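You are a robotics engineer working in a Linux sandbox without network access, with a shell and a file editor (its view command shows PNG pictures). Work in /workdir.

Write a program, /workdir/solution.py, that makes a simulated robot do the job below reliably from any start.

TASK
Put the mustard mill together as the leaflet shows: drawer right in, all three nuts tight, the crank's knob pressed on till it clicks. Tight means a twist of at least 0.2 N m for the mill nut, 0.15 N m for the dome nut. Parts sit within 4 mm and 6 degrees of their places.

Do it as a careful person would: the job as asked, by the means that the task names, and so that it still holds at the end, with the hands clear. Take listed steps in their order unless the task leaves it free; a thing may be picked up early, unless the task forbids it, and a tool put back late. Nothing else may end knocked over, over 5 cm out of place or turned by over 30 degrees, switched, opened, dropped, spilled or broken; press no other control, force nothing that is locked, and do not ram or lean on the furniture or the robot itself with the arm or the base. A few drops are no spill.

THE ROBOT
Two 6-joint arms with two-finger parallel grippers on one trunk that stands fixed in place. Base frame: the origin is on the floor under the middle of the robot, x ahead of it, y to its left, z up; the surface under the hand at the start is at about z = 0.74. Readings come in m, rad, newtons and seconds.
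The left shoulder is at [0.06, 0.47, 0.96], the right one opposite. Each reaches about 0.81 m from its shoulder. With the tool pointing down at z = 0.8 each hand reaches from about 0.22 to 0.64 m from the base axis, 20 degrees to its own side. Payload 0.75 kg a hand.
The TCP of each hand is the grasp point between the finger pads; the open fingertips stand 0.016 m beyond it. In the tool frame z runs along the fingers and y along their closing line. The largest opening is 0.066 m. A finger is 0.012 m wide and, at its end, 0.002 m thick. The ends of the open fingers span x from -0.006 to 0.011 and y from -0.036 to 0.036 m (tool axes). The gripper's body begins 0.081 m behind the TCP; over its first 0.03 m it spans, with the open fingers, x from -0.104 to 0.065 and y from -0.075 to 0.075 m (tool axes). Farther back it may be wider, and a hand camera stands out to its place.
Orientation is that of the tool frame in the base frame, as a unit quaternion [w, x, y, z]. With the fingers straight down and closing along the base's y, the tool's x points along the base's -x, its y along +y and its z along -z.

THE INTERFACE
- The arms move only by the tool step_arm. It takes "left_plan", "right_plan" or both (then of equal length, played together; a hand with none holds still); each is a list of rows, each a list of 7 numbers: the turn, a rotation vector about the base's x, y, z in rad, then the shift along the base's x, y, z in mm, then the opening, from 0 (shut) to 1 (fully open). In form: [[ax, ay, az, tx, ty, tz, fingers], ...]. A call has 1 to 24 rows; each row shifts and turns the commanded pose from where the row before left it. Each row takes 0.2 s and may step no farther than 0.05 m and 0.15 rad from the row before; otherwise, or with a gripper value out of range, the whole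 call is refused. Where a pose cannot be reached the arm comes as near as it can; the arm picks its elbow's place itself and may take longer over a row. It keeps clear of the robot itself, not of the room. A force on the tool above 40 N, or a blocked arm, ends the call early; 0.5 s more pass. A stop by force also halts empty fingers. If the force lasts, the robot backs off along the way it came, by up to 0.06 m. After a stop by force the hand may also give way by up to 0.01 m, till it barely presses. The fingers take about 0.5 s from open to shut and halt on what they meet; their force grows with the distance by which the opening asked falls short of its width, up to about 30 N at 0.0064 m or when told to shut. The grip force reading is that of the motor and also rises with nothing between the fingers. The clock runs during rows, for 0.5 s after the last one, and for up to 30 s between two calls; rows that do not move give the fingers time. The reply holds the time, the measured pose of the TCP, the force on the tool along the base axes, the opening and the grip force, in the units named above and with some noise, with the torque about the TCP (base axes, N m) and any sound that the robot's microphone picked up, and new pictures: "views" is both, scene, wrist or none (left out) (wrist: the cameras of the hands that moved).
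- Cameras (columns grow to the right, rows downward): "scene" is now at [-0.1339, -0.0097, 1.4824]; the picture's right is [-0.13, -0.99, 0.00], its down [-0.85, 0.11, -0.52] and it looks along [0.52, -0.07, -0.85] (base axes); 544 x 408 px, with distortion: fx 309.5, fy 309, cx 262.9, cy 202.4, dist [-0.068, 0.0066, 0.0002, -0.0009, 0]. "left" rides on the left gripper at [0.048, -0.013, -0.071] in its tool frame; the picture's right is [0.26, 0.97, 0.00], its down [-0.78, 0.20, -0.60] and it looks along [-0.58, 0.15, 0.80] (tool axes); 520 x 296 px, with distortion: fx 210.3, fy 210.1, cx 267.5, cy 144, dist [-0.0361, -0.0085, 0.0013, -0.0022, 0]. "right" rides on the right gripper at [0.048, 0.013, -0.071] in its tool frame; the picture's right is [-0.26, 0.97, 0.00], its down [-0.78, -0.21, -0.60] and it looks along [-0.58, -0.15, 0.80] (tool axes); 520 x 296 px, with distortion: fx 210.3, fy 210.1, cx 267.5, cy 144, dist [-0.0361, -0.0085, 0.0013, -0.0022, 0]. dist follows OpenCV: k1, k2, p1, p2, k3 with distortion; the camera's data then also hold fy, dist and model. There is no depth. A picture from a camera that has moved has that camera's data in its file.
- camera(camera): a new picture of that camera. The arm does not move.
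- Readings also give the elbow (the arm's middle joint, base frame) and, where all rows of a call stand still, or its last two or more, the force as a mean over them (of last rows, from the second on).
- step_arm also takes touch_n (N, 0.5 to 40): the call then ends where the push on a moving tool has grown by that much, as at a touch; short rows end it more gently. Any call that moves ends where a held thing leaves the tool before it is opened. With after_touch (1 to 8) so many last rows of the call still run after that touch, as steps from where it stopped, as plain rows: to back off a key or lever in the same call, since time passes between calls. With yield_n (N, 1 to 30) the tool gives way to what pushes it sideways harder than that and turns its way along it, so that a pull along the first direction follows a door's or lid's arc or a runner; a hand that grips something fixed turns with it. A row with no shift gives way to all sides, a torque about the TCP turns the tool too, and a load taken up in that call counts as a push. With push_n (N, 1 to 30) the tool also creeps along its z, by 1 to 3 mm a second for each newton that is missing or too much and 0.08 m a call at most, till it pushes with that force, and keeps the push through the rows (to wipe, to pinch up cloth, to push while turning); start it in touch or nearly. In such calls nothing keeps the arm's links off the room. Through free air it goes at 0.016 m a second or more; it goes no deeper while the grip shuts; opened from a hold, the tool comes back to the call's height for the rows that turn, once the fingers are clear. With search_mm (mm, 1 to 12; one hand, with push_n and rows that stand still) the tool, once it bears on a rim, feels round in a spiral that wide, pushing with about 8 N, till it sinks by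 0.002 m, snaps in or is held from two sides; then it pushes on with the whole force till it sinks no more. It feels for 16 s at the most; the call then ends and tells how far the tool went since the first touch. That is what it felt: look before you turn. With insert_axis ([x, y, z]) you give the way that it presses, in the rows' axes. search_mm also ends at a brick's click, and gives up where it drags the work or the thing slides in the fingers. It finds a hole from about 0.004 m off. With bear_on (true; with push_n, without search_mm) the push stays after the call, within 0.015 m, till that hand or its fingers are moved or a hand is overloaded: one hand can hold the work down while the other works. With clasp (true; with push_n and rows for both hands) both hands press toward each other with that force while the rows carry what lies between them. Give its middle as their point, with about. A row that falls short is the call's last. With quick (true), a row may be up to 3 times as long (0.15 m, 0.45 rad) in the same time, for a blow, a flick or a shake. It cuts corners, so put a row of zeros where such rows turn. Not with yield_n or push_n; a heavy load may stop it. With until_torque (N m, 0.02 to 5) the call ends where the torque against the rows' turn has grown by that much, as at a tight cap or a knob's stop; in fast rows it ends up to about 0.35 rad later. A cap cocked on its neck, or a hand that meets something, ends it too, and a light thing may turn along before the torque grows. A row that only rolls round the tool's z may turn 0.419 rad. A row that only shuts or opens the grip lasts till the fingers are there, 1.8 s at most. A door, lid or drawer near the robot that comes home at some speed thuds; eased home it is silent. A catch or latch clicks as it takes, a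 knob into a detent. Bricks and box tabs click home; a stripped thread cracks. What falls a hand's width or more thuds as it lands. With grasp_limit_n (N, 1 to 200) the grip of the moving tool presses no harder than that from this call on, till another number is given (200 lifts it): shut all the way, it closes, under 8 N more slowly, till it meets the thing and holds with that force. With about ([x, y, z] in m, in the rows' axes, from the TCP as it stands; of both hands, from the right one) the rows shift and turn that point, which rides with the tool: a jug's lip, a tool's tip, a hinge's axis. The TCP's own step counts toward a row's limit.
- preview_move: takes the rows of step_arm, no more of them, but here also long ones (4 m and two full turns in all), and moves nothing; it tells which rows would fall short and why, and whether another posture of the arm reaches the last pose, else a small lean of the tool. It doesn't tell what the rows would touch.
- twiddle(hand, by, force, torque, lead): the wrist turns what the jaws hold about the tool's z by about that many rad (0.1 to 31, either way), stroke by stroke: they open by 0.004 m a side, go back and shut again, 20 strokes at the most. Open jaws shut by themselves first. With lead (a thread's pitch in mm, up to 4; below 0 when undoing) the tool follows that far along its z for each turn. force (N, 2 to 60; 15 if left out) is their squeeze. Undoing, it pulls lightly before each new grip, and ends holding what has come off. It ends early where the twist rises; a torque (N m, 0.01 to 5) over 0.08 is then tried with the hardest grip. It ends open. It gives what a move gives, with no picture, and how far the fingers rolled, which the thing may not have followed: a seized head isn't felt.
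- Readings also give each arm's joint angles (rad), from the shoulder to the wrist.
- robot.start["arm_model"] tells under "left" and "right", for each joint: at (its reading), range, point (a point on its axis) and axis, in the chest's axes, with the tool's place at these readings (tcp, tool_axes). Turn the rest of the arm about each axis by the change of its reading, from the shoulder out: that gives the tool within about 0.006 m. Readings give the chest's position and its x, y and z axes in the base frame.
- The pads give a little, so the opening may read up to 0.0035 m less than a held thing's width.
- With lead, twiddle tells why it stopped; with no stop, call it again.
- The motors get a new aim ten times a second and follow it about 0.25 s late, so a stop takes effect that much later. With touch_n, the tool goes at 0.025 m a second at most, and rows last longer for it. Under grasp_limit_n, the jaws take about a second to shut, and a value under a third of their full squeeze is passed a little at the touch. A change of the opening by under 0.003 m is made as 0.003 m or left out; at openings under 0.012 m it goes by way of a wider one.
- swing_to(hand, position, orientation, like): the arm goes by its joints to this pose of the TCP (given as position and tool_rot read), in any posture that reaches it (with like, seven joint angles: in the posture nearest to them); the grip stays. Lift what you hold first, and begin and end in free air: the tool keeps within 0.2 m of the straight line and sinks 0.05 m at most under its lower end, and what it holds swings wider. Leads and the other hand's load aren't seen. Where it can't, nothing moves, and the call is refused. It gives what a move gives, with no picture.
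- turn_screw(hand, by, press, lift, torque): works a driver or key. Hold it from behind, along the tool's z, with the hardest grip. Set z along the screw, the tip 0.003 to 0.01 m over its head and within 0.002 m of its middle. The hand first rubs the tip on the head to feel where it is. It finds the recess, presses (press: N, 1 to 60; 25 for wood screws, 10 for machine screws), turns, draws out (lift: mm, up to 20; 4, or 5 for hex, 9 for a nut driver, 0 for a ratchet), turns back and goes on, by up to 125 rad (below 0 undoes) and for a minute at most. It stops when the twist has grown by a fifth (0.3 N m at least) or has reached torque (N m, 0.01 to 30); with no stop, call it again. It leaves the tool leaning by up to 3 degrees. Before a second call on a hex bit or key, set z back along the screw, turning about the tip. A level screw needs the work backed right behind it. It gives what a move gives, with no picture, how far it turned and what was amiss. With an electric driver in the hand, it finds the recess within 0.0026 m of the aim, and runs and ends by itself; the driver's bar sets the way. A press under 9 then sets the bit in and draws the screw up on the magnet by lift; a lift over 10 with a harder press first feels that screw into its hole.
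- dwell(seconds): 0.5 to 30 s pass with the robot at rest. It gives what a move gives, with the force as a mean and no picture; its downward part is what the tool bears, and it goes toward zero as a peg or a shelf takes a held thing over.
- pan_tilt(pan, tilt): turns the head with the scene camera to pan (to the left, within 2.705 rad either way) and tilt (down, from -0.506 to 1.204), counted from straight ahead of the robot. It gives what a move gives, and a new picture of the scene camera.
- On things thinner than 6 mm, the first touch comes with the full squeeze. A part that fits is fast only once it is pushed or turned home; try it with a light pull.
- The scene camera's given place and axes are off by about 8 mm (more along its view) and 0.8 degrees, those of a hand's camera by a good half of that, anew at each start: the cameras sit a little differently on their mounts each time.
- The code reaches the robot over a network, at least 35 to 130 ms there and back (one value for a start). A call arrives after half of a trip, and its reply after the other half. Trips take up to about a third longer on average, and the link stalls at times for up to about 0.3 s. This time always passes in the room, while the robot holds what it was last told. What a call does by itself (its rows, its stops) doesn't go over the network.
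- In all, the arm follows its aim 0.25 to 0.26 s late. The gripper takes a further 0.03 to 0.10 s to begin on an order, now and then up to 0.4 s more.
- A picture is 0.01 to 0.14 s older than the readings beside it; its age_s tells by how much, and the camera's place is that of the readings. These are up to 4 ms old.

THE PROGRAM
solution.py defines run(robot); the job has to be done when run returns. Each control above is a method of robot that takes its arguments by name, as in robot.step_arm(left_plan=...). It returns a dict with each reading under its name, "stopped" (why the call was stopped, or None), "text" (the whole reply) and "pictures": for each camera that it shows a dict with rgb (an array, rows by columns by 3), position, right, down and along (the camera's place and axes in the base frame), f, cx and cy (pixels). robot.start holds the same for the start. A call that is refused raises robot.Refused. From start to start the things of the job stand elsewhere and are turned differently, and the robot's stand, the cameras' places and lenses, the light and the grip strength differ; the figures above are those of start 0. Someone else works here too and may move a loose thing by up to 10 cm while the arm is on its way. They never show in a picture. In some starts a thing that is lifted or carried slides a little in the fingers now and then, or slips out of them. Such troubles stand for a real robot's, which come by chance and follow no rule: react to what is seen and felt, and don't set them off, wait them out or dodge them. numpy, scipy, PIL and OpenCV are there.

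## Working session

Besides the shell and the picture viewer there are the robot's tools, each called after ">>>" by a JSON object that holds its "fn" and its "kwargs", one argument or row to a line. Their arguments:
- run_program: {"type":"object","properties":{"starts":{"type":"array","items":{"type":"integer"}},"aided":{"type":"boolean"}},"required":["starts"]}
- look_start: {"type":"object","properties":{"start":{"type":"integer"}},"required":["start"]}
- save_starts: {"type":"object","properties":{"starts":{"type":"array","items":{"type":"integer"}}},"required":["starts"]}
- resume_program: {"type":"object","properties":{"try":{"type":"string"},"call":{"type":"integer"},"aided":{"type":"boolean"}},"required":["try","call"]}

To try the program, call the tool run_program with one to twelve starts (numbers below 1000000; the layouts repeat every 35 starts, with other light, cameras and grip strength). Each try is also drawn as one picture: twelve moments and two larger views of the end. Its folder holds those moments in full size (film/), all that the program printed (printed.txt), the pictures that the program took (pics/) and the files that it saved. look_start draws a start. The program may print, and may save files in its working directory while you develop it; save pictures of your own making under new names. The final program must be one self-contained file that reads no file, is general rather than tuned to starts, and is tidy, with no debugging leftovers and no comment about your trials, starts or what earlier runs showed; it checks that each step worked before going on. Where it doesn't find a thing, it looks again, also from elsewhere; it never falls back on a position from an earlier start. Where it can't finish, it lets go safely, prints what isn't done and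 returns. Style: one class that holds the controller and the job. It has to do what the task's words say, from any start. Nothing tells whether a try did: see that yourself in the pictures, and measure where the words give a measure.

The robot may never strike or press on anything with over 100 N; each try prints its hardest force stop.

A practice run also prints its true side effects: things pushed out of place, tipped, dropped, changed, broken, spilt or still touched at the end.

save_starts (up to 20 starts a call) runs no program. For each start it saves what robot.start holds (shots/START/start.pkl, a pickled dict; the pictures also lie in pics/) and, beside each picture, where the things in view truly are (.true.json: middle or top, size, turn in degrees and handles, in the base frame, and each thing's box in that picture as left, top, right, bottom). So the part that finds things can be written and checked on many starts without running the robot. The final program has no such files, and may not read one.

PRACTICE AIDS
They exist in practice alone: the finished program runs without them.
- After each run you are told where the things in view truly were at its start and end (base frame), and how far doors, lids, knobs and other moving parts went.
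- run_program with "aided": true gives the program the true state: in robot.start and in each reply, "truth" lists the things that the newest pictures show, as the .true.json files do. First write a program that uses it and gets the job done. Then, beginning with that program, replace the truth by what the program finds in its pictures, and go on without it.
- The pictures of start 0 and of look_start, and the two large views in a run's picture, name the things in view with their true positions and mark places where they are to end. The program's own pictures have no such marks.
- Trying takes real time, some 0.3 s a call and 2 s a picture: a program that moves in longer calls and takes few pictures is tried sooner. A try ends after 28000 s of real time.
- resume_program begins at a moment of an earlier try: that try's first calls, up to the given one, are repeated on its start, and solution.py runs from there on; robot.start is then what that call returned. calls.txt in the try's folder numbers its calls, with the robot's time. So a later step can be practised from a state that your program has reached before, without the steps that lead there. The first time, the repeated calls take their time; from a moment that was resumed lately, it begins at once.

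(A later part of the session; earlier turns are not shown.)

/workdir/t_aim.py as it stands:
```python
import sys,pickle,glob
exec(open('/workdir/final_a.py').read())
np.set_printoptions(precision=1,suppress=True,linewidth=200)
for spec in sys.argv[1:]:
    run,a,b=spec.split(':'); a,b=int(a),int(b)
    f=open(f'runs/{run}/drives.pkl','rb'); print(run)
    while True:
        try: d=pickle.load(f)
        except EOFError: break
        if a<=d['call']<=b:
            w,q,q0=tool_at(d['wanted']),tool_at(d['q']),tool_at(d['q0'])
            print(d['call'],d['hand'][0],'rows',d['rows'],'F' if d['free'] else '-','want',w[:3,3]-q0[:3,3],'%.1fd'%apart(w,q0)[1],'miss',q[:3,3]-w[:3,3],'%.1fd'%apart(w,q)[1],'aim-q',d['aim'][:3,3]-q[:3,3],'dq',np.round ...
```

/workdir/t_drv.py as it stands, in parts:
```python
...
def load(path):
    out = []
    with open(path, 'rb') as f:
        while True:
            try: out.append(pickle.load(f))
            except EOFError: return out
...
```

>>> {"fn": "run_program", "kwargs": {
  "starts": [71,105,109,110,112,113,115,119,122,123,124,125],
  "aided": true
}}

```text
start 71: the program ran to its end; ended at 2381 s after 1491 calls; force stops 0; side effects: none; picture: runs/051_start71/film.png
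truly, at the start (base frame, m): mill drawer middle [0.414, 0.133, 0.766], turned -90.0 degrees; grinding ring middle [0.367, -0.192, 0.761], turned -166.0 degrees; grinding cone middle [0.38, -0.074, 0.809], turned 6.0 degrees; brass hopper middle [0.575, 0.148, 0.773], turned -90.0 degrees; black pillar middle [0.602, -0.163, 0.777], turned -96.0 degrees; black pillar middle [0.633, -0.122, 0.777], turned -2.0 degrees; mill bridge middle [0.51, 0.273, 0.76], turned -90.0 degrees; red crank middle [0.414, 0.218, 0.761], turned -152.0 degrees; mill nut middle [0.513, -0.134, 0.755], turned -134.0 degrees; mill nut middle [0.47, -0.291, 0.755], turned -19.0 degrees; dome nut middle [0.433, -0.176, 0.757], turned 30.0 degrees; crank knob middle [0.356, -0.273, 0.761], turned 0.0 degrees; mill work board middle [0.49, -0.017, 0.752], turned -90.0 degrees; mill body middle [0.532, -0.017, 0.821], turned -90.0 degrees
truly, at the end (base frame, m): mill drawer middle [0.536, -0.021, 0.778], turned -94.0 degrees; grinding ring middle [0.561, -0.023, 0.82], turned 176.0 degrees; grinding cone middle [0.561, -0.022, 0.86], turned -48.0 degrees; brass hopper middle [0.562, -0.022, 0.84], turned -59.0 degrees; black pillar middle [0.558, -0.077, 0.844], turned -80.0 degrees; black pillar middle [0.563, 0.032, 0.844], turned 36.0 degrees; mill bridge middle [0.561, -0.023, 0.878], turned -93.0 degrees; red crank middle [0.557, -0.061, 0.914], turned -96.0 degrees; mill nut middle [0.563, 0.031, 0.89], turned 163.0 degrees; mill nut middle [0.557, -0.077, 0.89], turned -51.0 degrees; dome nut middle [0.561, -0.023, 0.921], turned -104.0 degrees; crank knob middle [0.553, -0.1, 0.928], turned -152.0 degrees
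Trouble: the left arm fell short.
Trouble: the left arm stopped in row 5 (left hand): the held thing left the tool; the commanded pose is now the measured one.
The mustard mill is put together.
calls 1491 cpu 255

start 105: the program ran to its end; ended at 2425 s after 1452 calls; force stops 0; side effects: none; picture: runs/051_start105/film.png
truly, at the start (base frame, m): mill drawer middle [0.325, 0.106, 0.766], turned 4.0 degrees; grinding ring middle [0.354, -0.25, 0.761], turned 8.0 degrees; grinding cone middle [0.317, -0.113, 0.809], turned -1.0 degrees; brass hopper middle [0.544, 0.202, 0.773], turned 117.0 degrees; black pillar middle [0.527, -0.206, 0.777], turned -92.0 degrees; black pillar middle [0.629, -0.342, 0.749], turned -90.0 degrees; mill bridge middle [0.46, 0.223, 0.76], turned -90.0 degrees; red crank middle [0.395, 0.255, 0.761], turned -73.0 degrees; mill nut middle [0.466, -0.275, 0.755], turned -166.0 degrees; mill nut middle [0.559, -0.395, 0.755], turned -13.0 degrees; dome nut middle [0.34, -0.351, 0.757], turned -31.0 degrees; crank knob middle [0.44, -0.404, 0.761], turned 72.0 degrees; mill body middle [0.482, -0.067, 0.821], turned -90.0 degrees; mill work board middle [0.44, -0.067, 0.752], turned -90.0 degrees
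truly, at the end (base frame, m): mill drawer middle [0.486, -0.067, 0.778], turned -90.0 degrees; grinding ring middle [0.51, -0.068, 0.82], turned 65.0 degrees; grinding cone middle [0.51, -0.067, 0.86], turned 79.0 degrees; brass hopper middle [0.51, -0.069, 0.84], turned 41.0 degrees; black pillar middle [0.511, -0.122, 0.844], turned -77.0 degrees; black pillar middle [0.511, -0.013, 0.844], turned 162.0 degrees; mill bridge middle [0.51, -0.068, 0.878], turned -90.0 degrees; red crank middle [0.511, -0.105, 0.914], turned -88.0 degrees; mill nut middle [0.51, -0.122, 0.89], turned 133.0 degrees; mill nut middle [0.51, -0.014, 0.89], turned 43.0 degrees; dome nut middle [0.51, -0.067, 0.921], turned 12.0 degrees; crank knob middle [0.512, -0.145, 0.928], turned -168.0 degrees
Trouble: the crank lies awry in the hand.
Trouble: the crank is not seen in the hand.
Trouble: the knob is not where it was.
The mustard mill is put together.
calls 1452 cpu 270

start 109: the program ran to its end; ended at 2296 s after 1421 calls; force stops 0; side effects: none; picture: runs/051_start109/film.png
truly, at the start (base frame, m): mill drawer middle [0.414, 0.133, 0.766], turned -90.0 degrees; grinding ring middle [0.376, -0.18, 0.761], turned -64.0 degrees; grinding cone middle [0.371, -0.066, 0.809], turned -7.0 degrees; brass hopper middle [0.599, 0.148, 0.773], turned -94.0 degrees; black pillar middle [0.616, -0.249, 0.777], turned -176.0 degrees; black pillar middle [0.6, -0.172, 0.777], turned -165.0 degrees; mill bridge middle [0.51, 0.273, 0.76], turned -90.0 degrees; red crank middle [0.36, 0.263, 0.761], turned -117.0 degrees; mill nut middle [0.51, -0.252, 0.755], turned -90.0 degrees; mill nut middle [0.542, -0.369, 0.755], turned -83.0 degrees; dome nut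 middle [0.459, -0.244, 0.757], turned -10.0 degrees; crank knob middle [0.373, -0.282, 0.761], turned -84.0 degrees; mill work board middle [0.49, -0.017, 0.752], turned -90.0 degrees; mill body middle [0.532, -0.017, 0.821], turned -90.0 degrees
truly, at the end (base frame, m): mill drawer middle [0.536, -0.017, 0.778], turned -89.0 degrees; grinding ring middle [0.561, -0.016, 0.82], turned -18.0 degrees; grinding cone middle [0.561, -0.015, 0.86], turned 19.0 degrees; brass hopper middle [0.561, -0.017, 0.84], turned -74.0 degrees; black pillar middle [0.56, -0.07, 0.844], turned -146.0 degrees; black pillar middle [0.561, 0.038, 0.844], turned -73.0 degrees; mill bridge middle [0.561, -0.015, 0.878], turned -90.0 degrees; red crank middle [0.562, -0.054, 0.914], turned -89.0 degrees; mill nut middle [0.56, 0.038, 0.89], turned -81.0 degrees; mill nut middle [0.561, -0.07, 0.89], turned -28.0 degrees; dome nut middle [0.561, -0.015, 0.921], turned -41.0 degrees; crank knob middle [0.562, -0.093, 0.928], turned -165.0 degrees
Trouble: the right arm stopped in row 5 (right hand): the held thing left the tool; the commanded pose is now the measured one.
Trouble: the left arm fell short.
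Trouble: the right arm stopped in row 5 (right hand): the held thing left the tool; the commanded pose is now the measured one.
The mustard mill is put together.
calls 1421 cpu 245

start 110: the program ran to its end; ended at 2125 s after 1417 calls; force stops 0; side effects: none; picture: runs/051_start110/film.png
truly, at the start (base frame, m): mill drawer middle [0.38, 0.111, 0.766], turned 3.0 degrees; grinding ring middle [0.371, -0.078, 0.761], turned 43.0 degrees; grinding cone middle [0.463, -0.194, 0.809], turned -122.0 degrees; brass hopper middle [0.563, 0.133, 0.773], turned 149.0 degrees; black pillar middle [0.599, -0.226, 0.777], turned -117.0 degrees; black pillar middle [0.606, -0.126, 0.777], turned -98.0 degrees; mill bridge middle [0.51, 0.273, 0.76], turned -90.0 degrees; red crank middle [0.4, 0.33, 0.761], turned -179.0 degrees; mill nut middle [0.53, -0.231, 0.755], turned 9.0 degrees; mill nut middle [0.621, -0.334, 0.755], turned -159.0 degrees; dome nut middle [0.466, -0.292, 0.757], turned 107.0 degrees; crank knob middle [0.414, -0.358, 0.761], turned 7.0 degrees; mill work board middle [0.49, -0.017, 0.752], turned -90.0 degrees; mill body middle [0.532, -0.017, 0.821], turned -90.0 degrees
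truly, at the end (base frame, m): mill drawer middle [0.536, -0.016, 0.778], turned -90.0 degrees; grinding ring middle [0.56, -0.017, 0.82], turned -5.0 degrees; grinding cone middle [0.56, -0.016, 0.86], turned -102.0 degrees; brass hopper middle [0.56, -0.018, 0.84], turned 102.0 degrees; black pillar middle [0.56, -0.07, 0.844], turned -104.0 degrees; black pillar middle [0.561, 0.037, 0.844], turned -5.0 degrees; mill bridge middle [0.561, -0.017, 0.878], turned -90.0 degrees; red crank middle [0.561, -0.055, 0.914], turned -90.0 degrees; mill nut middle [0.56, -0.071, 0.89], turned 56.0 degrees; mill nut middle [0.56, 0.037, 0.89], turned -117.0 degrees; dome nut middle [0.56, -0.016, 0.921], turned -6.0 degrees; crank knob middle [0.561, -0.094, 0.928], turned -154.0 degrees
The mustard mill is put together.
calls 1417 cpu 210

start 112: the program ran to its end; ended at 2168 s after 1248 calls; force stops 0; side effects: none; picture: runs/051_start112/film.png
truly, at the start (base frame, m): mill drawer middle [0.371, 0.156, 0.766], turned 102.0 degrees; grinding ring middle [0.337, 0.015, 0.761], turned -114.0 degrees; grinding cone middle [0.499, -0.156, 0.809], turned -124.0 degrees; brass hopper middle [0.544, 0.16, 0.773], turned 115.0 degrees; black pillar middle [0.569, -0.169, 0.777], turned 162.0 degrees; black pillar middle [0.593, -0.279, 0.777], turned -25.0 degrees; mill bridge middle [0.46, 0.273, 0.76], turned -90.0 degrees; red crank middle [0.351, 0.325, 0.761], turned 33.0 degrees; mill nut middle [0.484, -0.257, 0.755], turned 169.0 degrees; mill nut middle [0.467, -0.365, 0.755], turned 131.0 degrees; dome nut middle [0.296, -0.227, 0.757], turned 114.0 degrees; crank knob middle [0.437, -0.305, 0.761], turned 6.0 degrees; mill body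 middle [0.482, -0.017, 0.821], turned -90.0 degrees; mill work board middle [0.44, -0.017, 0.752], turned -90.0 degrees
truly, at the end (base frame, m): mill drawer middle [0.487, -0.015, 0.778], turned -90.0 degrees; grinding ring middle [0.511, -0.016, 0.82], turned 141.0 degrees; grinding cone middle [0.511, -0.016, 0.86], turned -102.0 degrees; brass hopper middle [0.511, -0.017, 0.84], turned 160.0 degrees; black pillar middle [0.511, 0.037, 0.844], turned -108.0 degrees; black pillar middle [0.511, -0.071, 0.844], turned 11.0 degrees; mill bridge middle [0.511, -0.017, 0.878], turned -90.0 degrees; red crank middle [0.511, -0.054, 0.914], turned -89.0 degrees; mill nut middle [0.511, 0.038, 0.89], turned 142.0 degrees; mill nut middle [0.511, -0.07, 0.89], turned 67.0 degrees; dome nut middle [0.511, -0.016, 0.921], turned 87.0 degrees; crank knob middle [0.512, -0.094, 0.928], turned -128.0 degrees
Trouble: the mill nut 2 is not where it was.
Trouble: the right arm stopped in row 5 (right hand): the held thing left the tool; the commanded pose is now the measured one.
The mustard mill is put together.
calls 1248 cpu 223

start 113: the program ran to its end; ended at 2235 s after 1339 calls; force stops 0; side effects: none; picture: runs/051_start113/film.png
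truly, at the start (base frame, m): mill drawer middle [0.414, 0.133, 0.766], turned -90.0 degrees; grinding ring middle [0.374, -0.082, 0.761], turned 99.0 degrees; grinding cone middle [0.441, -0.307, 0.809], turned -81.0 degrees; brass hopper middle [0.594, 0.197, 0.773], turned 169.0 degrees; black pillar middle [0.597, -0.29, 0.777], turned -102.0 degrees; black pillar middle [0.617, -0.135, 0.777], turned -1.0 degrees; mill bridge middle [0.51, 0.273, 0.76], turned -90.0 degrees; red crank middle [0.411, 0.315, 0.766], turned -33.0 degrees; mill nut middle [0.486, -0.137, 0.755], turned -36.0 degrees; mill nut middle [0.498, -0.297, 0.755], turned 147.0 degrees; dome nut middle [0.378, -0.266, 0.757], turned 154.0 degrees; crank knob middle [0.471, -0.364, 0.761], turned 60.0 degrees; mill work board middle [0.49, -0.017, 0.752], turned -90.0 degrees; mill body middle [0.532, -0.017, 0.821], turned -90.0 degrees
truly, at the end (base frame, m): mill drawer middle [0.536, -0.018, 0.778], turned -90.0 degrees; grinding ring middle [0.561, -0.016, 0.82], turned 51.0 degrees; grinding cone middle [0.561, -0.016, 0.86], turned -104.0 degrees; brass hopper middle [0.562, -0.016, 0.84], turned 111.0 degrees; black pillar middle [0.561, -0.071, 0.844], turned -88.0 degrees; black pillar middle [0.56, 0.037, 0.844], turned 38.0 degrees; mill bridge middle [0.56, -0.017, 0.878], turned -90.0 degrees; red crank middle [0.559, -0.055, 0.914], turned -92.0 degrees; mill nut middle [0.56, 0.037, 0.89], turned -23.0 degrees; mill nut middle [0.56, -0.071, 0.89], turned -159.0 degrees; dome nut middle [0.561, -0.016, 0.921], turned -121.0 degrees; crank knob middle [0.558, -0.094, 0.928], turned -122.0 degrees
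Trouble: something holds the right hand back.
Trouble: the mill nut 1 is not where it was.
The mustard mill is put together.
calls 1339 cpu 214

start 115: the program ran to its end; ended at 2391 s after 1492 calls; force stops 0; side effects: none; picture: runs/051_start115/film.png
truly, at the start (base frame, m): mill drawer middle [0.414, 0.133, 0.766], turned -90.0 degrees; grinding ring middle [0.37, -0.011, 0.761], turned -110.0 degrees; grinding cone middle [0.435, -0.33, 0.809], turned 151.0 degrees; brass hopper middle [0.575, 0.148, 0.773], turned -90.0 degrees; black pillar middle [0.579, -0.213, 0.777], turned 37.0 degrees; black pillar middle [0.567, -0.274, 0.777], turned 3.0 degrees; mill bridge middle [0.51, 0.273, 0.76], turned -90.0 degrees; red crank middle [0.43, 0.24, 0.768], turned -45.0 degrees; mill nut middle [0.463, -0.232, 0.755], turned 103.0 degrees; mill nut middle [0.49, -0.328, 0.755], turned -124.0 degrees; dome nut middle [0.409, -0.231, 0.757], turned 6.0 degrees; crank knob middle [0.371, -0.338, 0.761], turned -32.0 degrees; mill work board middle [0.49, -0.017, 0.752], turned -90.0 degrees; mill body middle [0.532, -0.017, 0.821], turned -90.0 degrees
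truly, at the end (base frame, m): mill drawer middle [0.535, -0.017, 0.778], turned -92.0 degrees; grinding ring middle [0.561, -0.018, 0.82], turned -88.0 degrees; grinding cone middle [0.56, -0.017, 0.86], turned 137.0 degrees; brass hopper middle [0.561, -0.018, 0.84], turned -135.0 degrees; black pillar middle [0.561, 0.035, 0.844], turned 155.0 degrees; black pillar middle [0.56, -0.071, 0.844], turned 17.0 degrees; mill bridge middle [0.56, -0.018, 0.878], turned -90.0 degrees; red crank middle [0.56, -0.056, 0.914], turned -91.0 degrees; mill nut middle [0.561, 0.036, 0.89], turned 11.0 degrees; mill nut middle [0.56, -0.072, 0.89], turned 155.0 degrees; dome nut middle [0.56, -0.017, 0.921], turned 119.0 degrees; crank knob middle [0.559, -0.095, 0.928], turned -100.0 degrees
Trouble: something holds the left hand back.
Trouble: something holds the right hand back.
The mustard mill is put together.
calls 1492 cpu 238

start 119: the program ran to its end; ended at 2018 s after 1215 calls; force stops 0; side effects: none; picture: runs/051_start119/film.png
truly, at the start (base frame, m): mill drawer middle [0.397, 0.151, 0.766], turned 80.0 degrees; grinding ring middle [0.431, -0.172, 0.761], turned -36.0 degrees; grinding cone middle [0.471, -0.26, 0.809], turned 38.0 degrees; brass hopper middle [0.577, 0.287, 0.773], turned -180.0 degrees; black pillar middle [0.563, -0.165, 0.777], turned -93.0 degrees; black pillar middle [0.636, -0.254, 0.777], turned -120.0 degrees; mill bridge middle [0.51, 0.273, 0.76], turned -90.0 degrees; red crank middle [0.463, 0.277, 0.761], turned -96.0 degrees; mill nut middle [0.542, -0.249, 0.755], turned 115.0 degrees; mill nut middle [0.527, -0.298, 0.755], turned 8.0 degrees; dome nut middle [0.346, -0.238, 0.757],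 turned -87.0 degrees; crank knob middle [0.403, -0.271, 0.761], turned -65.0 degrees; mill work board middle [0.49, -0.017, 0.752], turned -90.0 degrees; mill body middle [0.532, -0.017, 0.821], turned -90.0 degrees
truly, at the end (base frame, m): mill drawer middle [0.537, -0.017, 0.778], turned -90.0 degrees; grinding ring middle [0.562, -0.017, 0.82], turned 5.0 degrees; grinding cone middle [0.561, -0.017, 0.86], turned 83.0 degrees; brass hopper middle [0.562, -0.017, 0.84], turned 92.0 degrees; black pillar middle [0.56, -0.071, 0.844], turned -79.0 degrees; black pillar middle [0.561, 0.037, 0.844], turned -77.0 degrees; mill bridge middle [0.561, -0.018, 0.878], turned -90.0 degrees; red crank middle [0.561, -0.056, 0.914], turned -91.0 degrees; mill nut middle [0.561, 0.036, 0.89], turned 52.0 degrees; mill nut middle [0.56, -0.072, 0.89], turned -54.0 degrees; dome nut middle [0.561, -0.017, 0.921], turned 0.0 degrees; crank knob middle [0.56, -0.095, 0.928], turned -128.0 degrees
The mustard mill is put together.
calls 1215 cpu 192

start 122: the program ran to its end; ended at 2316 s after 1439 calls; force stops 0; side effects: none; picture: runs/051_start122/film.png
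truly, at the start (base frame, m): mill drawer middle [0.436, 0.124, 0.766], turned -89.0 degrees; grinding ring middle [0.561, -0.163, 0.761], turned 163.0 degrees; grinding cone middle [0.361, -0.311, 0.809], turned -166.0 degrees; brass hopper middle [0.575, 0.148, 0.773], turned -90.0 degrees; black pillar middle [0.626, -0.219, 0.777], turned 26.0 degrees; black pillar middle [0.637, -0.27, 0.777], turned 103.0 degrees; mill bridge middle [0.51, 0.273, 0.76], turned -90.0 degrees; red crank middle [0.41, 0.321, 0.761], turned 52.0 degrees; mill nut middle [0.52, -0.229, 0.755], turned 46.0 degrees; mill nut middle [0.471, -0.342, 0.755], turned -93.0 degrees; dome nut middle [0.38, -0.254, 0.757], turned 167.0 degrees; crank knob middle [0.374, -0.366, 0.761], turned 53.0 degrees; mill work board middle [0.49, -0.017, 0.752], turned -90.0 degrees; mill body middle [0.532, -0.017, 0.821], turned -90.0 degrees
truly, at the end (base frame, m): mill drawer middle [0.536, -0.017, 0.778], turned -91.0 degrees; grinding ring middle [0.561, -0.018, 0.82], turned 166.0 degrees; grinding cone middle [0.561, -0.017, 0.86], turned 16.0 degrees; brass hopper middle [0.562, -0.019, 0.84], turned -59.0 degrees; black pillar middle [0.561, 0.036, 0.844], turned 127.0 degrees; black pillar middle [0.56, -0.072, 0.844], turned 163.0 degrees; mill bridge middle [0.561, -0.018, 0.878], turned -91.0 degrees; red crank middle [0.56, -0.055, 0.914], turned -91.0 degrees; mill nut middle [0.561, 0.036, 0.89], turned -34.0 degrees; mill nut middle [0.56, -0.072, 0.89], turned -11.0 degrees; dome nut middle [0.561, -0.017, 0.921], turned -141.0 degrees; crank knob middle [0.559, -0.095, 0.928], turned -154.0 degrees
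Trouble: the crank lies awry in the hand.
Trouble: something holds the right hand back.
The mustard mill is put together.
calls 1439 cpu 217

start 123: the program ran to its end; ended at 2696 s after 1568 calls; force stops 0; side effects: none; picture: runs/051_start123/film.png
truly, at the start (base frame, m): mill drawer middle [0.414, 0.133, 0.766], turned -90.0 degrees; grinding ring middle [0.543, -0.329, 0.761], turned -119.0 degrees; grinding cone middle [0.415, -0.301, 0.809], turned -62.0 degrees; brass hopper middle [0.58, 0.269, 0.773], turned -93.0 degrees; black pillar middle [0.587, -0.224, 0.777], turned 132.0 degrees; black pillar middle [0.617, -0.183, 0.777], turned 71.0 degrees; mill bridge middle [0.51, 0.273, 0.76], turned -90.0 degrees; red crank middle [0.42, 0.275, 0.768], turned -90.0 degrees; mill nut middle [0.475, -0.268, 0.755], turned 20.0 degrees; mill nut middle [0.474, -0.357, 0.755], turned -170.0 degrees; dome nut middle [0.37, -0.229, 0.757], turned 149.0 degrees; crank knob middle [0.352, -0.322, 0.761], turned 77.0 degrees; mill work board middle [0.49, -0.017, 0.752], turned -90.0 degrees; mill body middle [0.532, -0.017, 0.821], turned -90.0 degrees
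truly, at the end (base frame, m): mill drawer middle [0.54, -0.02, 0.778], turned -88.0 degrees; grinding ring middle [0.565, -0.02, 0.82], turned 169.0 degrees; grinding cone middle [0.564, -0.019, 0.86], turned 139.0 degrees; brass hopper middle [0.565, -0.019, 0.84], turned -168.0 degrees; black pillar middle [0.567, -0.073, 0.844], turned -104.0 degrees; black pillar middle [0.562, 0.035, 0.844], turned 84.0 degrees; mill bridge middle [0.564, -0.02, 0.878], turned -88.0 degrees; red crank middle [0.565, -0.057, 0.914], turned -88.0 degrees; mill nut middle [0.566, -0.074, 0.89], turned -129.0 degrees; mill nut middle [0.562, 0.034, 0.89], turned 178.0 degrees; dome nut middle [0.564, -0.019, 0.921], turned -99.0 degrees; crank knob middle [0.567, -0.097, 0.928], turned -121.0 degrees
Trouble: the left arm stopped in row 6 (left hand): the held thing left the tool; the commanded pose is now the measured one.
Trouble: something holds the right hand back.
Trouble: something holds the right hand back.
Trouble: something holds the right hand back.
The mustard mill is put together.
calls 1568 cpu 275

start 124: the program ran to its end; ended at 2243 s after 1429 calls; force stops 0; side effects: none; picture: runs/051_start124/film.png
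truly, at the start (base frame, m): mill drawer middle [0.404, 0.17, 0.766], turned -11.0 degrees; grinding ring middle [0.387, 0.04, 0.761], turned -66.0 degrees; grinding cone middle [0.381, -0.158, 0.809], turned 11.0 degrees; brass hopper middle [0.575, 0.148, 0.773], turned -90.0 degrees; black pillar middle [0.617, -0.296, 0.777], turned 37.0 degrees; black pillar middle [0.568, -0.162, 0.777], turned 3.0 degrees; mill bridge middle [0.51, 0.273, 0.76], turned -90.0 degrees; red crank middle [0.412, 0.324, 0.765], turned 119.0 degrees; mill nut middle [0.554, -0.203, 0.755], turned 134.0 degrees; mill nut middle [0.503, -0.367, 0.755], turned -103.0 degrees; dome nut middle [0.359, -0.274, 0.757], turned 2.0 degrees; crank knob middle [0.404, -0.341, 0.761], turned 26.0 degrees; mill work board middle [0.49, -0.017, 0.752], turned -90.0 degrees; mill body middle [0.532, -0.017, 0.821], turned -90.0 degrees
truly, at the end (base frame, m): mill drawer middle [0.537, -0.017, 0.778], turned -90.0 degrees; grinding ring middle [0.561, -0.018, 0.82], turned -82.0 degrees; grinding cone middle [0.561, -0.017, 0.86], turned 17.0 degrees; brass hopper middle [0.562, -0.019, 0.84], turned -60.0 degrees; black pillar middle [0.561, -0.072, 0.844], turned 51.0 degrees; black pillar middle [0.561, 0.037, 0.844], turned 76.0 degrees; mill bridge middle [0.561, -0.018, 0.878], turned -90.0 degrees; red crank middle [0.56, -0.056, 0.914], turned -91.0 degrees; mill nut middle [0.561, 0.037, 0.89], turned 69.0 degrees; mill nut middle [0.561, -0.071, 0.89], turned -165.0 degrees; dome nut middle [0.561, -0.017, 0.921], turned 146.0 degrees; crank knob middle [0.559, -0.095, 0.928], turned -119.0 degrees
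Trouble: something holds the right hand back.
The mustard mill is put together.
calls 1429 cpu 220

start 125: the program ran to its end; ended at 2070 s after 1147 calls; force stops 0; side effects: none; picture: runs/051_start125/film.png
truly, at the start (base frame, m): mill drawer middle [0.271, -0.023, 0.766], turned 93.0 degrees; grinding ring middle [0.221, -0.146, 0.761], turned 176.0 degrees; grinding cone middle [0.221, -0.272, 0.809], turned 109.0 degrees; brass hopper middle [0.437, 0.014, 0.773], turned 166.0 degrees; black pillar middle [0.457, -0.348, 0.777], turned 69.0 degrees; black pillar middle [0.48, -0.429, 0.777], turned 65.0 degrees; mill bridge middle [0.36, 0.123, 0.76], turned -90.0 degrees; red crank middle [0.292, 0.18, 0.765], turned -109.0 degrees; mill nut middle [0.391, -0.395, 0.755], turned -111.0 degrees; mill nut middle [0.383, -0.48, 0.755], turned -140.0 degrees; dome nut middle [0.307, -0.401, 0.757], turned 99.0 degrees; crank knob middle [0.269, -0.494, 0.761], turned -26.0 degrees; mill body middle [0.382, -0.167, 0.821], turned -90.0 degrees; mill work board middle [0.34, -0.167, 0.752], turned -90.0 degrees; mustard mill leaflet middle [0.637, -0.126, 0.873], turned -87.0 degrees
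truly, at the end (base frame, m): mill drawer middle [0.386, -0.166, 0.778], turned -90.0 degrees; grinding ring middle [0.41, -0.167, 0.82], turned 13.0 degrees; grinding cone middle [0.411, -0.166, 0.86], turned -45.0 degrees; brass hopper middle [0.411, -0.167, 0.84], turned 141.0 degrees; black pillar middle [0.411, -0.22, 0.844], turned 142.0 degrees; black pillar middle [0.41, -0.113, 0.844], turned 154.0 degrees; mill bridge middle [0.411, -0.167, 0.878], turned -90.0 degrees; red crank middle [0.409, -0.204, 0.914], turned -93.0 degrees; mill nut middle [0.41, -0.221, 0.89], turned -144.0 degrees; mill nut middle [0.41, -0.113, 0.89], turned -103.0 degrees; dome nut middle [0.411, -0.166, 0.921], turned -127.0 degrees; crank knob middle [0.407, -0.244, 0.928], turned -116.0 degrees; steel tray middle [0.41, 0.605, 0.751], turned -90.0 degrees
The mustard mill is put together.
calls 1147 cpu 265
```

```bash
cd /workdir; for k in 71 105 109 112 113 115 122 123 124; do echo "== $k"; grep -h "TROUBLE" runs/051_start$k/log.txt | sed "s/  */ /g; s/; the commanded pose is now the measured one//; s/:[0-9]*'//g; s/'//g" | cut -c1-190; done; for k in 71 105 109 110 112 113 115 119 122 123 124 125; do echo -n "$k: "; grep -h "PASSED crank 8" runs/051_start$k/log.txt | tr '\n' ' '; echo; done
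```

```text
== 71
[106 291s] TROUBLE the left arm fell short [put_on, move, move, place, post, post, travel]
[957 1608s] TROUBLE the left arm stopped in row 5 (left hand): the held thing left the tool [put_on, move, move, place, travel, drive, drive]
== 105
[861 1470s] TROUBLE the crank lies awry in the hand [put_on, move, move, place, pass_gate, pass_gate]
[904 1558s] TROUBLE the crank is not seen in the hand [put_on, move, move, pick]
[1367 2275s] TROUBLE the knob is not where it was [put_on, move, move, pick]
== 109
[147 350s] TROUBLE the right arm stopped in row 5 (right hand): the held thing left the tool [put_on, move, move, pick, lift, lift, slide]
[268 556s] TROUBLE the left arm fell short [put_on, move, move, place, post, post, travel]
[677 1201s] TROUBLE the right arm stopped in row 5 (right hand): the held thing left the tool [put_on, move, move, pick, lift, lift, slide]
== 112
[600 1092s] TROUBLE the mill nut 2 is not where it was [put_on, move, move, pick]
[625 1145s] TROUBLE the right arm stopped in row 5 (right hand): the held thing left the tool [put_on, move, move, pick, lift, lift, slide]
== 113
[454 812s] TROUBLE something holds the right hand back [put_on, secure, secure, tighten, steer]
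[623 1112s] TROUBLE the mill nut 1 is not where it was [put_on, move, move, pick]
== 115
[686 1157s] TROUBLE something holds the left hand back [put_on, secure, secure, tighten, steer]
[1156 1904s] TROUBLE something holds the right hand back [put_on, secure, secure, tighten, steer]
== 122
[842 1404s] TROUBLE the crank lies awry in the hand [put_on, move, move, place, pass_gate, pass_gate]
[988 1648s] TROUBLE something holds the right hand back [put_on, secure, secure, tighten, steer]
== 123
[92 251s] TROUBLE the left arm stopped in row 6 (left hand): the held thing left the tool [put_on, move, move, place, travel, drive, drive]
[534 995s] TROUBLE something holds the right hand back [put_on, secure, secure, tighten, steer]
[1312 2217s] TROUBLE something holds the right hand back [put_on, secure, secure, tighten, steer]
[1386 2376s] TROUBLE something holds the right hand back [put_on, secure, secure, tighten, steer]
== 124
[393 727s] TROUBLE something holds the right hand back [put_on, secure, secure, tighten, steer]
71: [1032 1749s] PASSED crank 8 calls 9 
105: [989 1711s] PASSED crank 8 calls 6 
109: [1008 1706s] PASSED crank 8 calls 6 
110: [901 1481s] PASSED crank 8 calls 9 
112: [912 1633s] PASSED crank 8 calls 9 
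113: [948 1639s] PASSED crank 8 calls 9 
115: [957 1610s] PASSED crank 8 calls 9 
119: [836 1440s] PASSED crank 8 calls 9 
122: [905 1522s] PASSED crank 8 calls 6 
123: [1000 1766s] PASSED crank 8 calls 6 
124: [959 1608s] PASSED crank 8 calls 9 
125: [848 1548s] PASSED crank 8 calls 6 
```

```bash
cd /workdir && OMP_NUM_THREADS=1 python3 t_aim.py 051_start113:445:454 051_start115:678:686 051_start122:980:988 051_start124:384:393 051_start123:1304:1312 | sed 's/  */ /g; s/\[ /[/g' | cut -c1-150
```

```text
051_start113
447 r rows 18 F want [3.8 -6.4 0.6] 124.3d miss [0.6 0.4 -0.1] 0.2d aim-q [4. -0. 14.3] dq [-1 5 -9 2 3 2] q2 0.69 q4 1.28
449 r rows 1 F want [-0.1 -0.2 -0.4] 0.0d miss [-0.7 -0.8 -5.7] 0.4d aim-q [2.7 -0.5 11.7] dq [0 4 9 -1 -4 -8] q2 0.70 q4 1.27
450 r rows 1 F want [0.8 0.9 5.7] 0.0d miss [0. -0.6 2. ] 0.1d aim-q [1. 4.1 13.7] dq [-1 -6 5 1 -1 0] q2 0.68 q4 1.29
451 r rows 1 F want [-0.1 0.6 -2. ] 0.0d miss [0.4 -0.9 -1.2] 0.2d aim-q [-0.4 3.5 10.4] dq [-1 -2 7 -2 -5 -1] q2 0.69 q4 1.28
452 r rows 1 F want [-0.4 0.9 1.2] 0.0d miss [0.5 0. 4.3] 0.2d aim-q [1.2 4. 13.1] dq [-1 0 -13 1 10 6] q2 0.67 q4 1.29
453 r rows 1 F want [-0.5 -0. -4.3] 0.0d miss [0.3 -0.4 -3.3] 0.1d aim-q [-0.6 3.7 11.4] dq [0 4 3 -1 -4 -4] q2 0.69 q4 1.28
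454 r rows 1 F want [-0.3 0.4 3.3] 0.0d miss [1. 1.7 6.4] 0.5d aim-q [1.2 4.1 32.1] dq [1 0 -18 2 7 11] q2 0.67 q4 1.29
051_start115
679 l rows 16 F want [-1.4 -1.1 3.2] 106.4d miss [-1.2 -0.8 -1.8] 0.9d aim-q [1.2 -4.1 15.7] dq [-4 0 11 14 -5 -3] q2 0.74 q4 1.14
681 l rows 1 F want [0.1 0.1 1.8] 1.1d miss [-0.9 -1. -0.2] 0.3d aim-q [5. -0.8 35.3] dq [-3 7 -11 1 10 2] q2 0.72 q4 1.14
682 l rows 1 F want [0.9 1. 0.2] 0.0d miss [-0.8 -0.4 -1. ] 0.6d aim-q [3.9 0.2 30.9] dq [0 1 -4 -10 3 0] q2 0.72 q4 1.15
683 l rows 1 F want [0.8 0.4 1. ] 0.0d miss [-0.3 -0.6 2.5] 0.3d aim-q [4.9 -1.1 34.6] dq [-1 -5 2 0 -2 0] q2 0.72 q4 1.14
684 l rows 1 F want [0.3 0.6 -2.5] 0.0d miss [0.1 -0.4 3.2] 0.4d aim-q [3.9 0.5 30.1] dq [0 -7 4 2 -4 0] q2 0.73 q4 1.13
685 l rows 1 F want [-0.1 0.5 -3.2] 0.0d miss [0.5 -0.7 3. ] 0.3d aim-q [3.8 0.5 30.1] dq [0 -1 -7 -2 2 3] q2 0.74 q4 1.13
686 l rows 1 F want [-0.5 0.6 -3. ] 0.8d miss [0.7 1.2 -6.3] 0.5d aim-q [1. -4.6 17.5] dq [2 12 -5 -1 2 -3] q2 0.73 q4 1.14
051_start122
981 r rows 15 F want [8.9 -6.8 9.8] 97.9d miss [0.3 -0.1 0.1] 0.3d aim-q [3.2 -0. 16.1] dq [-1 -2 6 4 -4 1] q2 0.62 q4 1.16
983 r rows 1 F want [0.5 -0.9 0. ] 0.0d miss [-0.5 1.3 0.8] 0.4d aim-q [3.4 -0.4 15.9] dq [2 2 -6 -1 2 -3] q2 0.61 q4 1.17
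984 r rows 1 F want [0.5 -1.3 -0.8] 0.0d miss [-0.8 0.4 -1.5] 0.3d aim-q [2. -1. 32.2] dq [0 4 -1 4 3 -4] q2 0.62 q4 1.17
985 r rows 1 F want [0.8 -0.3 1.5] 0.0d miss [0. 0.5 2.2] 0.3d aim-q [3.2 -0.3 15.5] dq [2 -2 -4 -6 0 11] q2 0.60 q4 1.18
986 r rows 1 F want [-0.1 -0.5 -2.2] 0.0d miss [0.5 0.8 3.1] 0.3d aim-q [1.9 -1.1 31. ] dq [0 7 -22 -3 10 7] q2 0.59 q4 1.18
987 r rows 1 F want [-0.5 -0.8 -3.1] 0.0d miss [-0. -0.1 -2.6] 0.4d aim-q [2.2 -0.8 32.7] dq [0 9 -9 -2 6 4] q2 0.61 q4 1.18
988 r rows 1 F want [-0. 0.2 2.7] 0.0d miss [0.1 0.1 7.7] 0.4d aim-q [2.8 -0.8 34. ] dq [0 -5 -14 -2 9 9] q2 0.58 q4 1.19
051_start124
386 r rows 19 F want [5.4 -12.7 -16.8] 126.7d miss [-0.6 -1.1 -3.7] 0.6d aim-q [4.3 0.4 15.4] dq [-1 -10 32 3 -17 -5] q2 0.57 q4 1.35
388 r rows 2 F want [1.6 1.8 6.4] 0.1d miss [0.7 -0.8 1.2] 0.5d aim-q [0.5 4.1 14. ] dq [-2 1 -6 -1 4 -6] q2 0.51 q4 1.38
389 r rows 1 F want [-0.8 0.7 -1.3] 0.0d miss [1. -0.6 -0.6] 0.4d aim-q [0.2 3.9 30. ] dq [-1 8 -15 -3 7 11] q2 0.50 q4 1.38
390 r rows 1 F want [-0.9 0.7 0.6] 0.0d miss [0.8 -0.6 1.8] 0.3d aim-q [0.2 3.9 29.3] dq [-1 -3 0 -1 0 -1] q2 0.51 q4 1.38
391 r rows 1 F want [-1. 0.5 -1.8] 0.0d miss [0.6 0.1 2. ] 0.1d aim-q [0.3 3.7 29.2] dq [0 3 -13 -3 6 7] q2 0.52 q4 1.37
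392 r rows 1 F want [-0.5 -0.1 -2.2] 0.8d miss [-2.3 0.9 -5.4] 0.9d aim-q [3.2 -0.5 12.1] dq [2 13 -8 1 9 -8] q2 0.51 q4 1.38
393 r rows 1 F want [2.2 -0.9 5.3] 0.9d miss [0.1 2.2 3.6] 0.7d aim-q [3.4 -0.5 29.1] dq [2 -12 16 5 -16 -2] q2 0.53 q4 1.36
051_start123
1305 r rows 11 F want [5.2 -3.4 7.7] 67.2d miss [0.6 -1. 0.3] 0.8d aim-q [3.3 0.3 16.2] dq [1 -13 21 -7 -16 1] q2 0.66 q4 1.11
1307 r rows 1 F want [-0.8 0.9 -1. ] 1.2d miss [-0. 0.9 0.7] 0.4d aim-q [3.4 -0.3 16.1] dq [0 7 -14 0 8 -1] q2 0.63 q4 1.14
1308 r rows 1 F want [0. -0.9 -0.6] 0.0d miss [-0.5 -0.2 2.1] 0.5d aim-q [2.4 -0.8 31.4] dq [-1 3 -14 -2 13 3] q2 0.62 q4 1.15
1309 r rows 1 F want [0.5 0.2 -2.2] 0.8d miss [1.2 0.5 3.2] 0.7d aim-q [-1.6 3. 31.2] dq [-2 8 -21 3 9 -4] q2 0.62 q4 1.14
1310 r rows 1 F want [-1.2 -0.5 -3.1] 0.7d miss [0.7 -1. -2.8] 0.3d aim-q [-1.1 3.2 32.5] dq [-2 1 8 3 -5 -3] q2 0.65 q4 1.13
1311 r rows 1 F want [-0.6 1. 2.8] 0.0d miss [1.6 -0.2 4.1] 0.8d aim-q [-0.7 3.5 35.3] dq [-1 -9 7 3 -11 -3] q2 0.65 q4 1.12
1312 r rows 1 F want [-1.7 0.2 -4.1] 0.8d miss [-1.3 -0.8 -3.6] 0.9d aim-q [0.6 3.9 16.9] dq [-1 3 5 2 5 6] q2 0.65 q4 1.14
```

```bash
cd /workdir && for s in 105:861 122:842; do k=${s%:*}; n=${s#*:}; awk -v n=$n '{c=substr($1,2)+0} c>=n-22 && c<=n' runs/051_start$k/log.txt | grep -v CHECK | sed 's/  */ /g; s/\[ /[/g' | cut -c1-140 | tail -14; echo; done
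```

```text
[849 1447s] width 24.400000000000002
[850 1448s] at [-124.4 359.5 27.3] miss [2.3 -1.1 -1.2] tilt 1.6 yaw -74.5 F [11.5 -7.1 -8.2]
[851 1448s] JUMP crank 0.41
[851 1448s] look l crank 0.52/207 11.9mm 10.7d
[855 1466s] post True right az 105 lean 60 back 88
[856 1466s] JUMP crank 0.75
[856 1466s] look r right 0.94/127 0.1mm 0.1d; mill 0.69/154 1.6mm 0.5d; board! 0.94/7 0.4mm 0.2d; crank 0.90/48 8.0mm 2.0d
[857 1466s] look l crank 0.67/183 2.8mm 3.4d; mill 0.60/223 0.8mm 0.2d; board 0.92/14 0.2mm 0.1d
[858 1466s] look l crank 0.67/183 0.2mm 0.3d; mill 0.62/221 0.2mm 0.1d; board 0.92/14 0.0mm 0.0d
[859 1468s] at [0.4 -0.5 179.6] miss [0.4 -0.5 -0.6] tilt 2.8 yaw 109.6 F [-8.6 8.7 -0.5]
[860 1468s] JUMP crank 0.72
[860 1468s] look r right 0.94/125 0.1mm 0.1d; mill 0.70/167 0.5mm 0.3d; board 0.93/15 0.5mm 0.3d; crank 0.91/56 3.5mm 3.8d
[861 1470s] at [-0.2 1.1 177.6] miss [-0.2 1.1 0.4] tilt 5.5 yaw 109.6 F [5.3 -5.7 -3.9]
[861 1470s] TROUBLE the crank lies awry in the hand ['put_on:1982', 'move:2132', 'move:1595', 'place:1570', 'pass_gate:2143', 'pass_gate:154

[827 1380s] look l left 0.89/149 0.2mm 0.1d; mill 0.85/41 0.4mm 0.1d; crank 0.88/150 0.6mm 0.6d
[830 1384s] width 23.599999999999998
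[831 1385s] at [-183.3 301.6 27.1] miss [-0.9 -1.2 -1.5] tilt 0.8 yaw 53.5 F [7.1 -1.5 -8.6]
[832 1385s] JUMP crank 0.43
[832 1385s] look l crank 0.59/129 7.1mm 2.4d; mill 0.73/64 1.4mm 0.5d
[836 1399s] post True right az 75 lean 60 back 170
[837 1399s] look r right 0.97/101 0.0mm 0.1d; mill 0.72/111 2.5mm 0.2d; crank 0.49/76 3.0mm 0.9d
[838 1399s] look l crank 0.55/129 1.6mm 0.9d; mill 0.64/62 1.7mm 0.6d; board! 0.86/7 1.0mm 0.4d
[839 1399s] look l crank 0.60/130 0.8mm 0.5d; mill 0.61/62 0.3mm 0.1d; board! 0.88/12 0.8mm 0.4d
[840 1402s] at [-0.7 1. 176.6] miss [-0.7 1. -3.6] tilt 0.4 yaw 150.1 F [-4.4 3.9 0.8]
[841 1402s] JUMP crank 0.57
[841 1402s] look r right 0.97/99 0.0mm 0.1d; mill 0.74/105 0.2mm 0.1d; board! 0.94/6 0.4mm 0.2d; crank 0.69/101 10.0mm 9.2d
[842 1404s] at [0.5 -2.1 196.1] miss [0.5 -2.1 18.9] tilt 8.0 yaw 150.1 F [-4.1 3.4 -4.3]
[842 1404s] TROUBLE the crank lies awry in the hand ['put_on:1982', 'move:2132', 'move:1595', 'place:1570', 'pass_gate:2143', 'pass_gate:154
```

```bash
cd /workdir && grep -h "^\[106 .*REPLY" runs/051_start71/log.txt | cut -c1-260; grep -h "^\[268 .*REPLY" runs/051_start109/log.txt | cut -c1-260; OMP_NUM_THREADS=1 python3 - <<'EOF'
import pickle,numpy as np
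np.set_printoptions(precision=2,suppress=True,linewidth=200)
for k,n in ((71,106),(109,268)):
    f=open(f'runs/051_start{k}/drives.pkl','rb'); print(k,n)
    while True:
        try: d=pickle.load(f)
        except EOFError: break
        if n-8<=d['call']<=n+42 and d['hand']=='left' and d['rows']>10: print(' ',d['call'],d['rows'],'q0',d['q0'],'wanted',d['wanted'],d['load'])
EOF
grep -h "PLAN\|post " runs/051_start71/log.txt | head -6 | cut -c1-120;  grep -h "PLAN hopper\|PLAN cone\|post " runs/051_start109/log.txt | awk '{c=substr($1,2)+0} c>230 && c<330' | cut -c1-120
```

```text
[106 291s] REPLY {'left hand out of reach, approached as far as the arm can': "row 10 (row 10: the arm can't take that pose from this posture; short by 0.008 m and 0.017 rad)"}
[268 556s] REPLY {'left hand out of reach, approached as far as the arm can': "row 6 (row 6: the arm can't take that pose from this posture; short by 0.007 m and 0.017 rad)"}
71 106
  109 26 q0 [-0.78  0.49  1.7   0.32  0.01 -0.3 ] wanted [ 0.   -0.55  1.95  0.    1.5   0.  ] None
  131 24 q0 [-0.01 -0.55  1.96  0.01  1.5  -0.  ] wanted [-0.91  0.55  1.19  0.02  1.37  0.08] None
  136 24 q0 [-0.91  0.54  1.2   0.02  1.36  0.08] wanted [ 0.   -0.55  1.95  0.    1.5   0.  ] None
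109 268
  270 22 q0 [-0.66  0.34  1.73  0.16  0.03 -0.15] wanted [ 0.   -0.55  1.95  0.    1.5   0.  ] None
  305 36 q0 [-0.01 -0.54  1.95  0.01  1.5  -0.01] wanted [-0.99  0.64  1.35  1.24  0.4  -1.42] None
[51 148s] post True left az -112 lean 0 back 50
[53 153s] post True left az -29 lean 15 back 90
[55 158s] post True left az -0 lean 15 back 90
[57 163s] post True left az -91 lean 30 back 90
[60 176s] post True right az -1 lean 15 back 90
[62 181s] post True right az 90 lean 14 back 89
[237 505s] post True right az 45 lean 75 back 131
[305 629s] post True left az -30 lean 60 back 91
```

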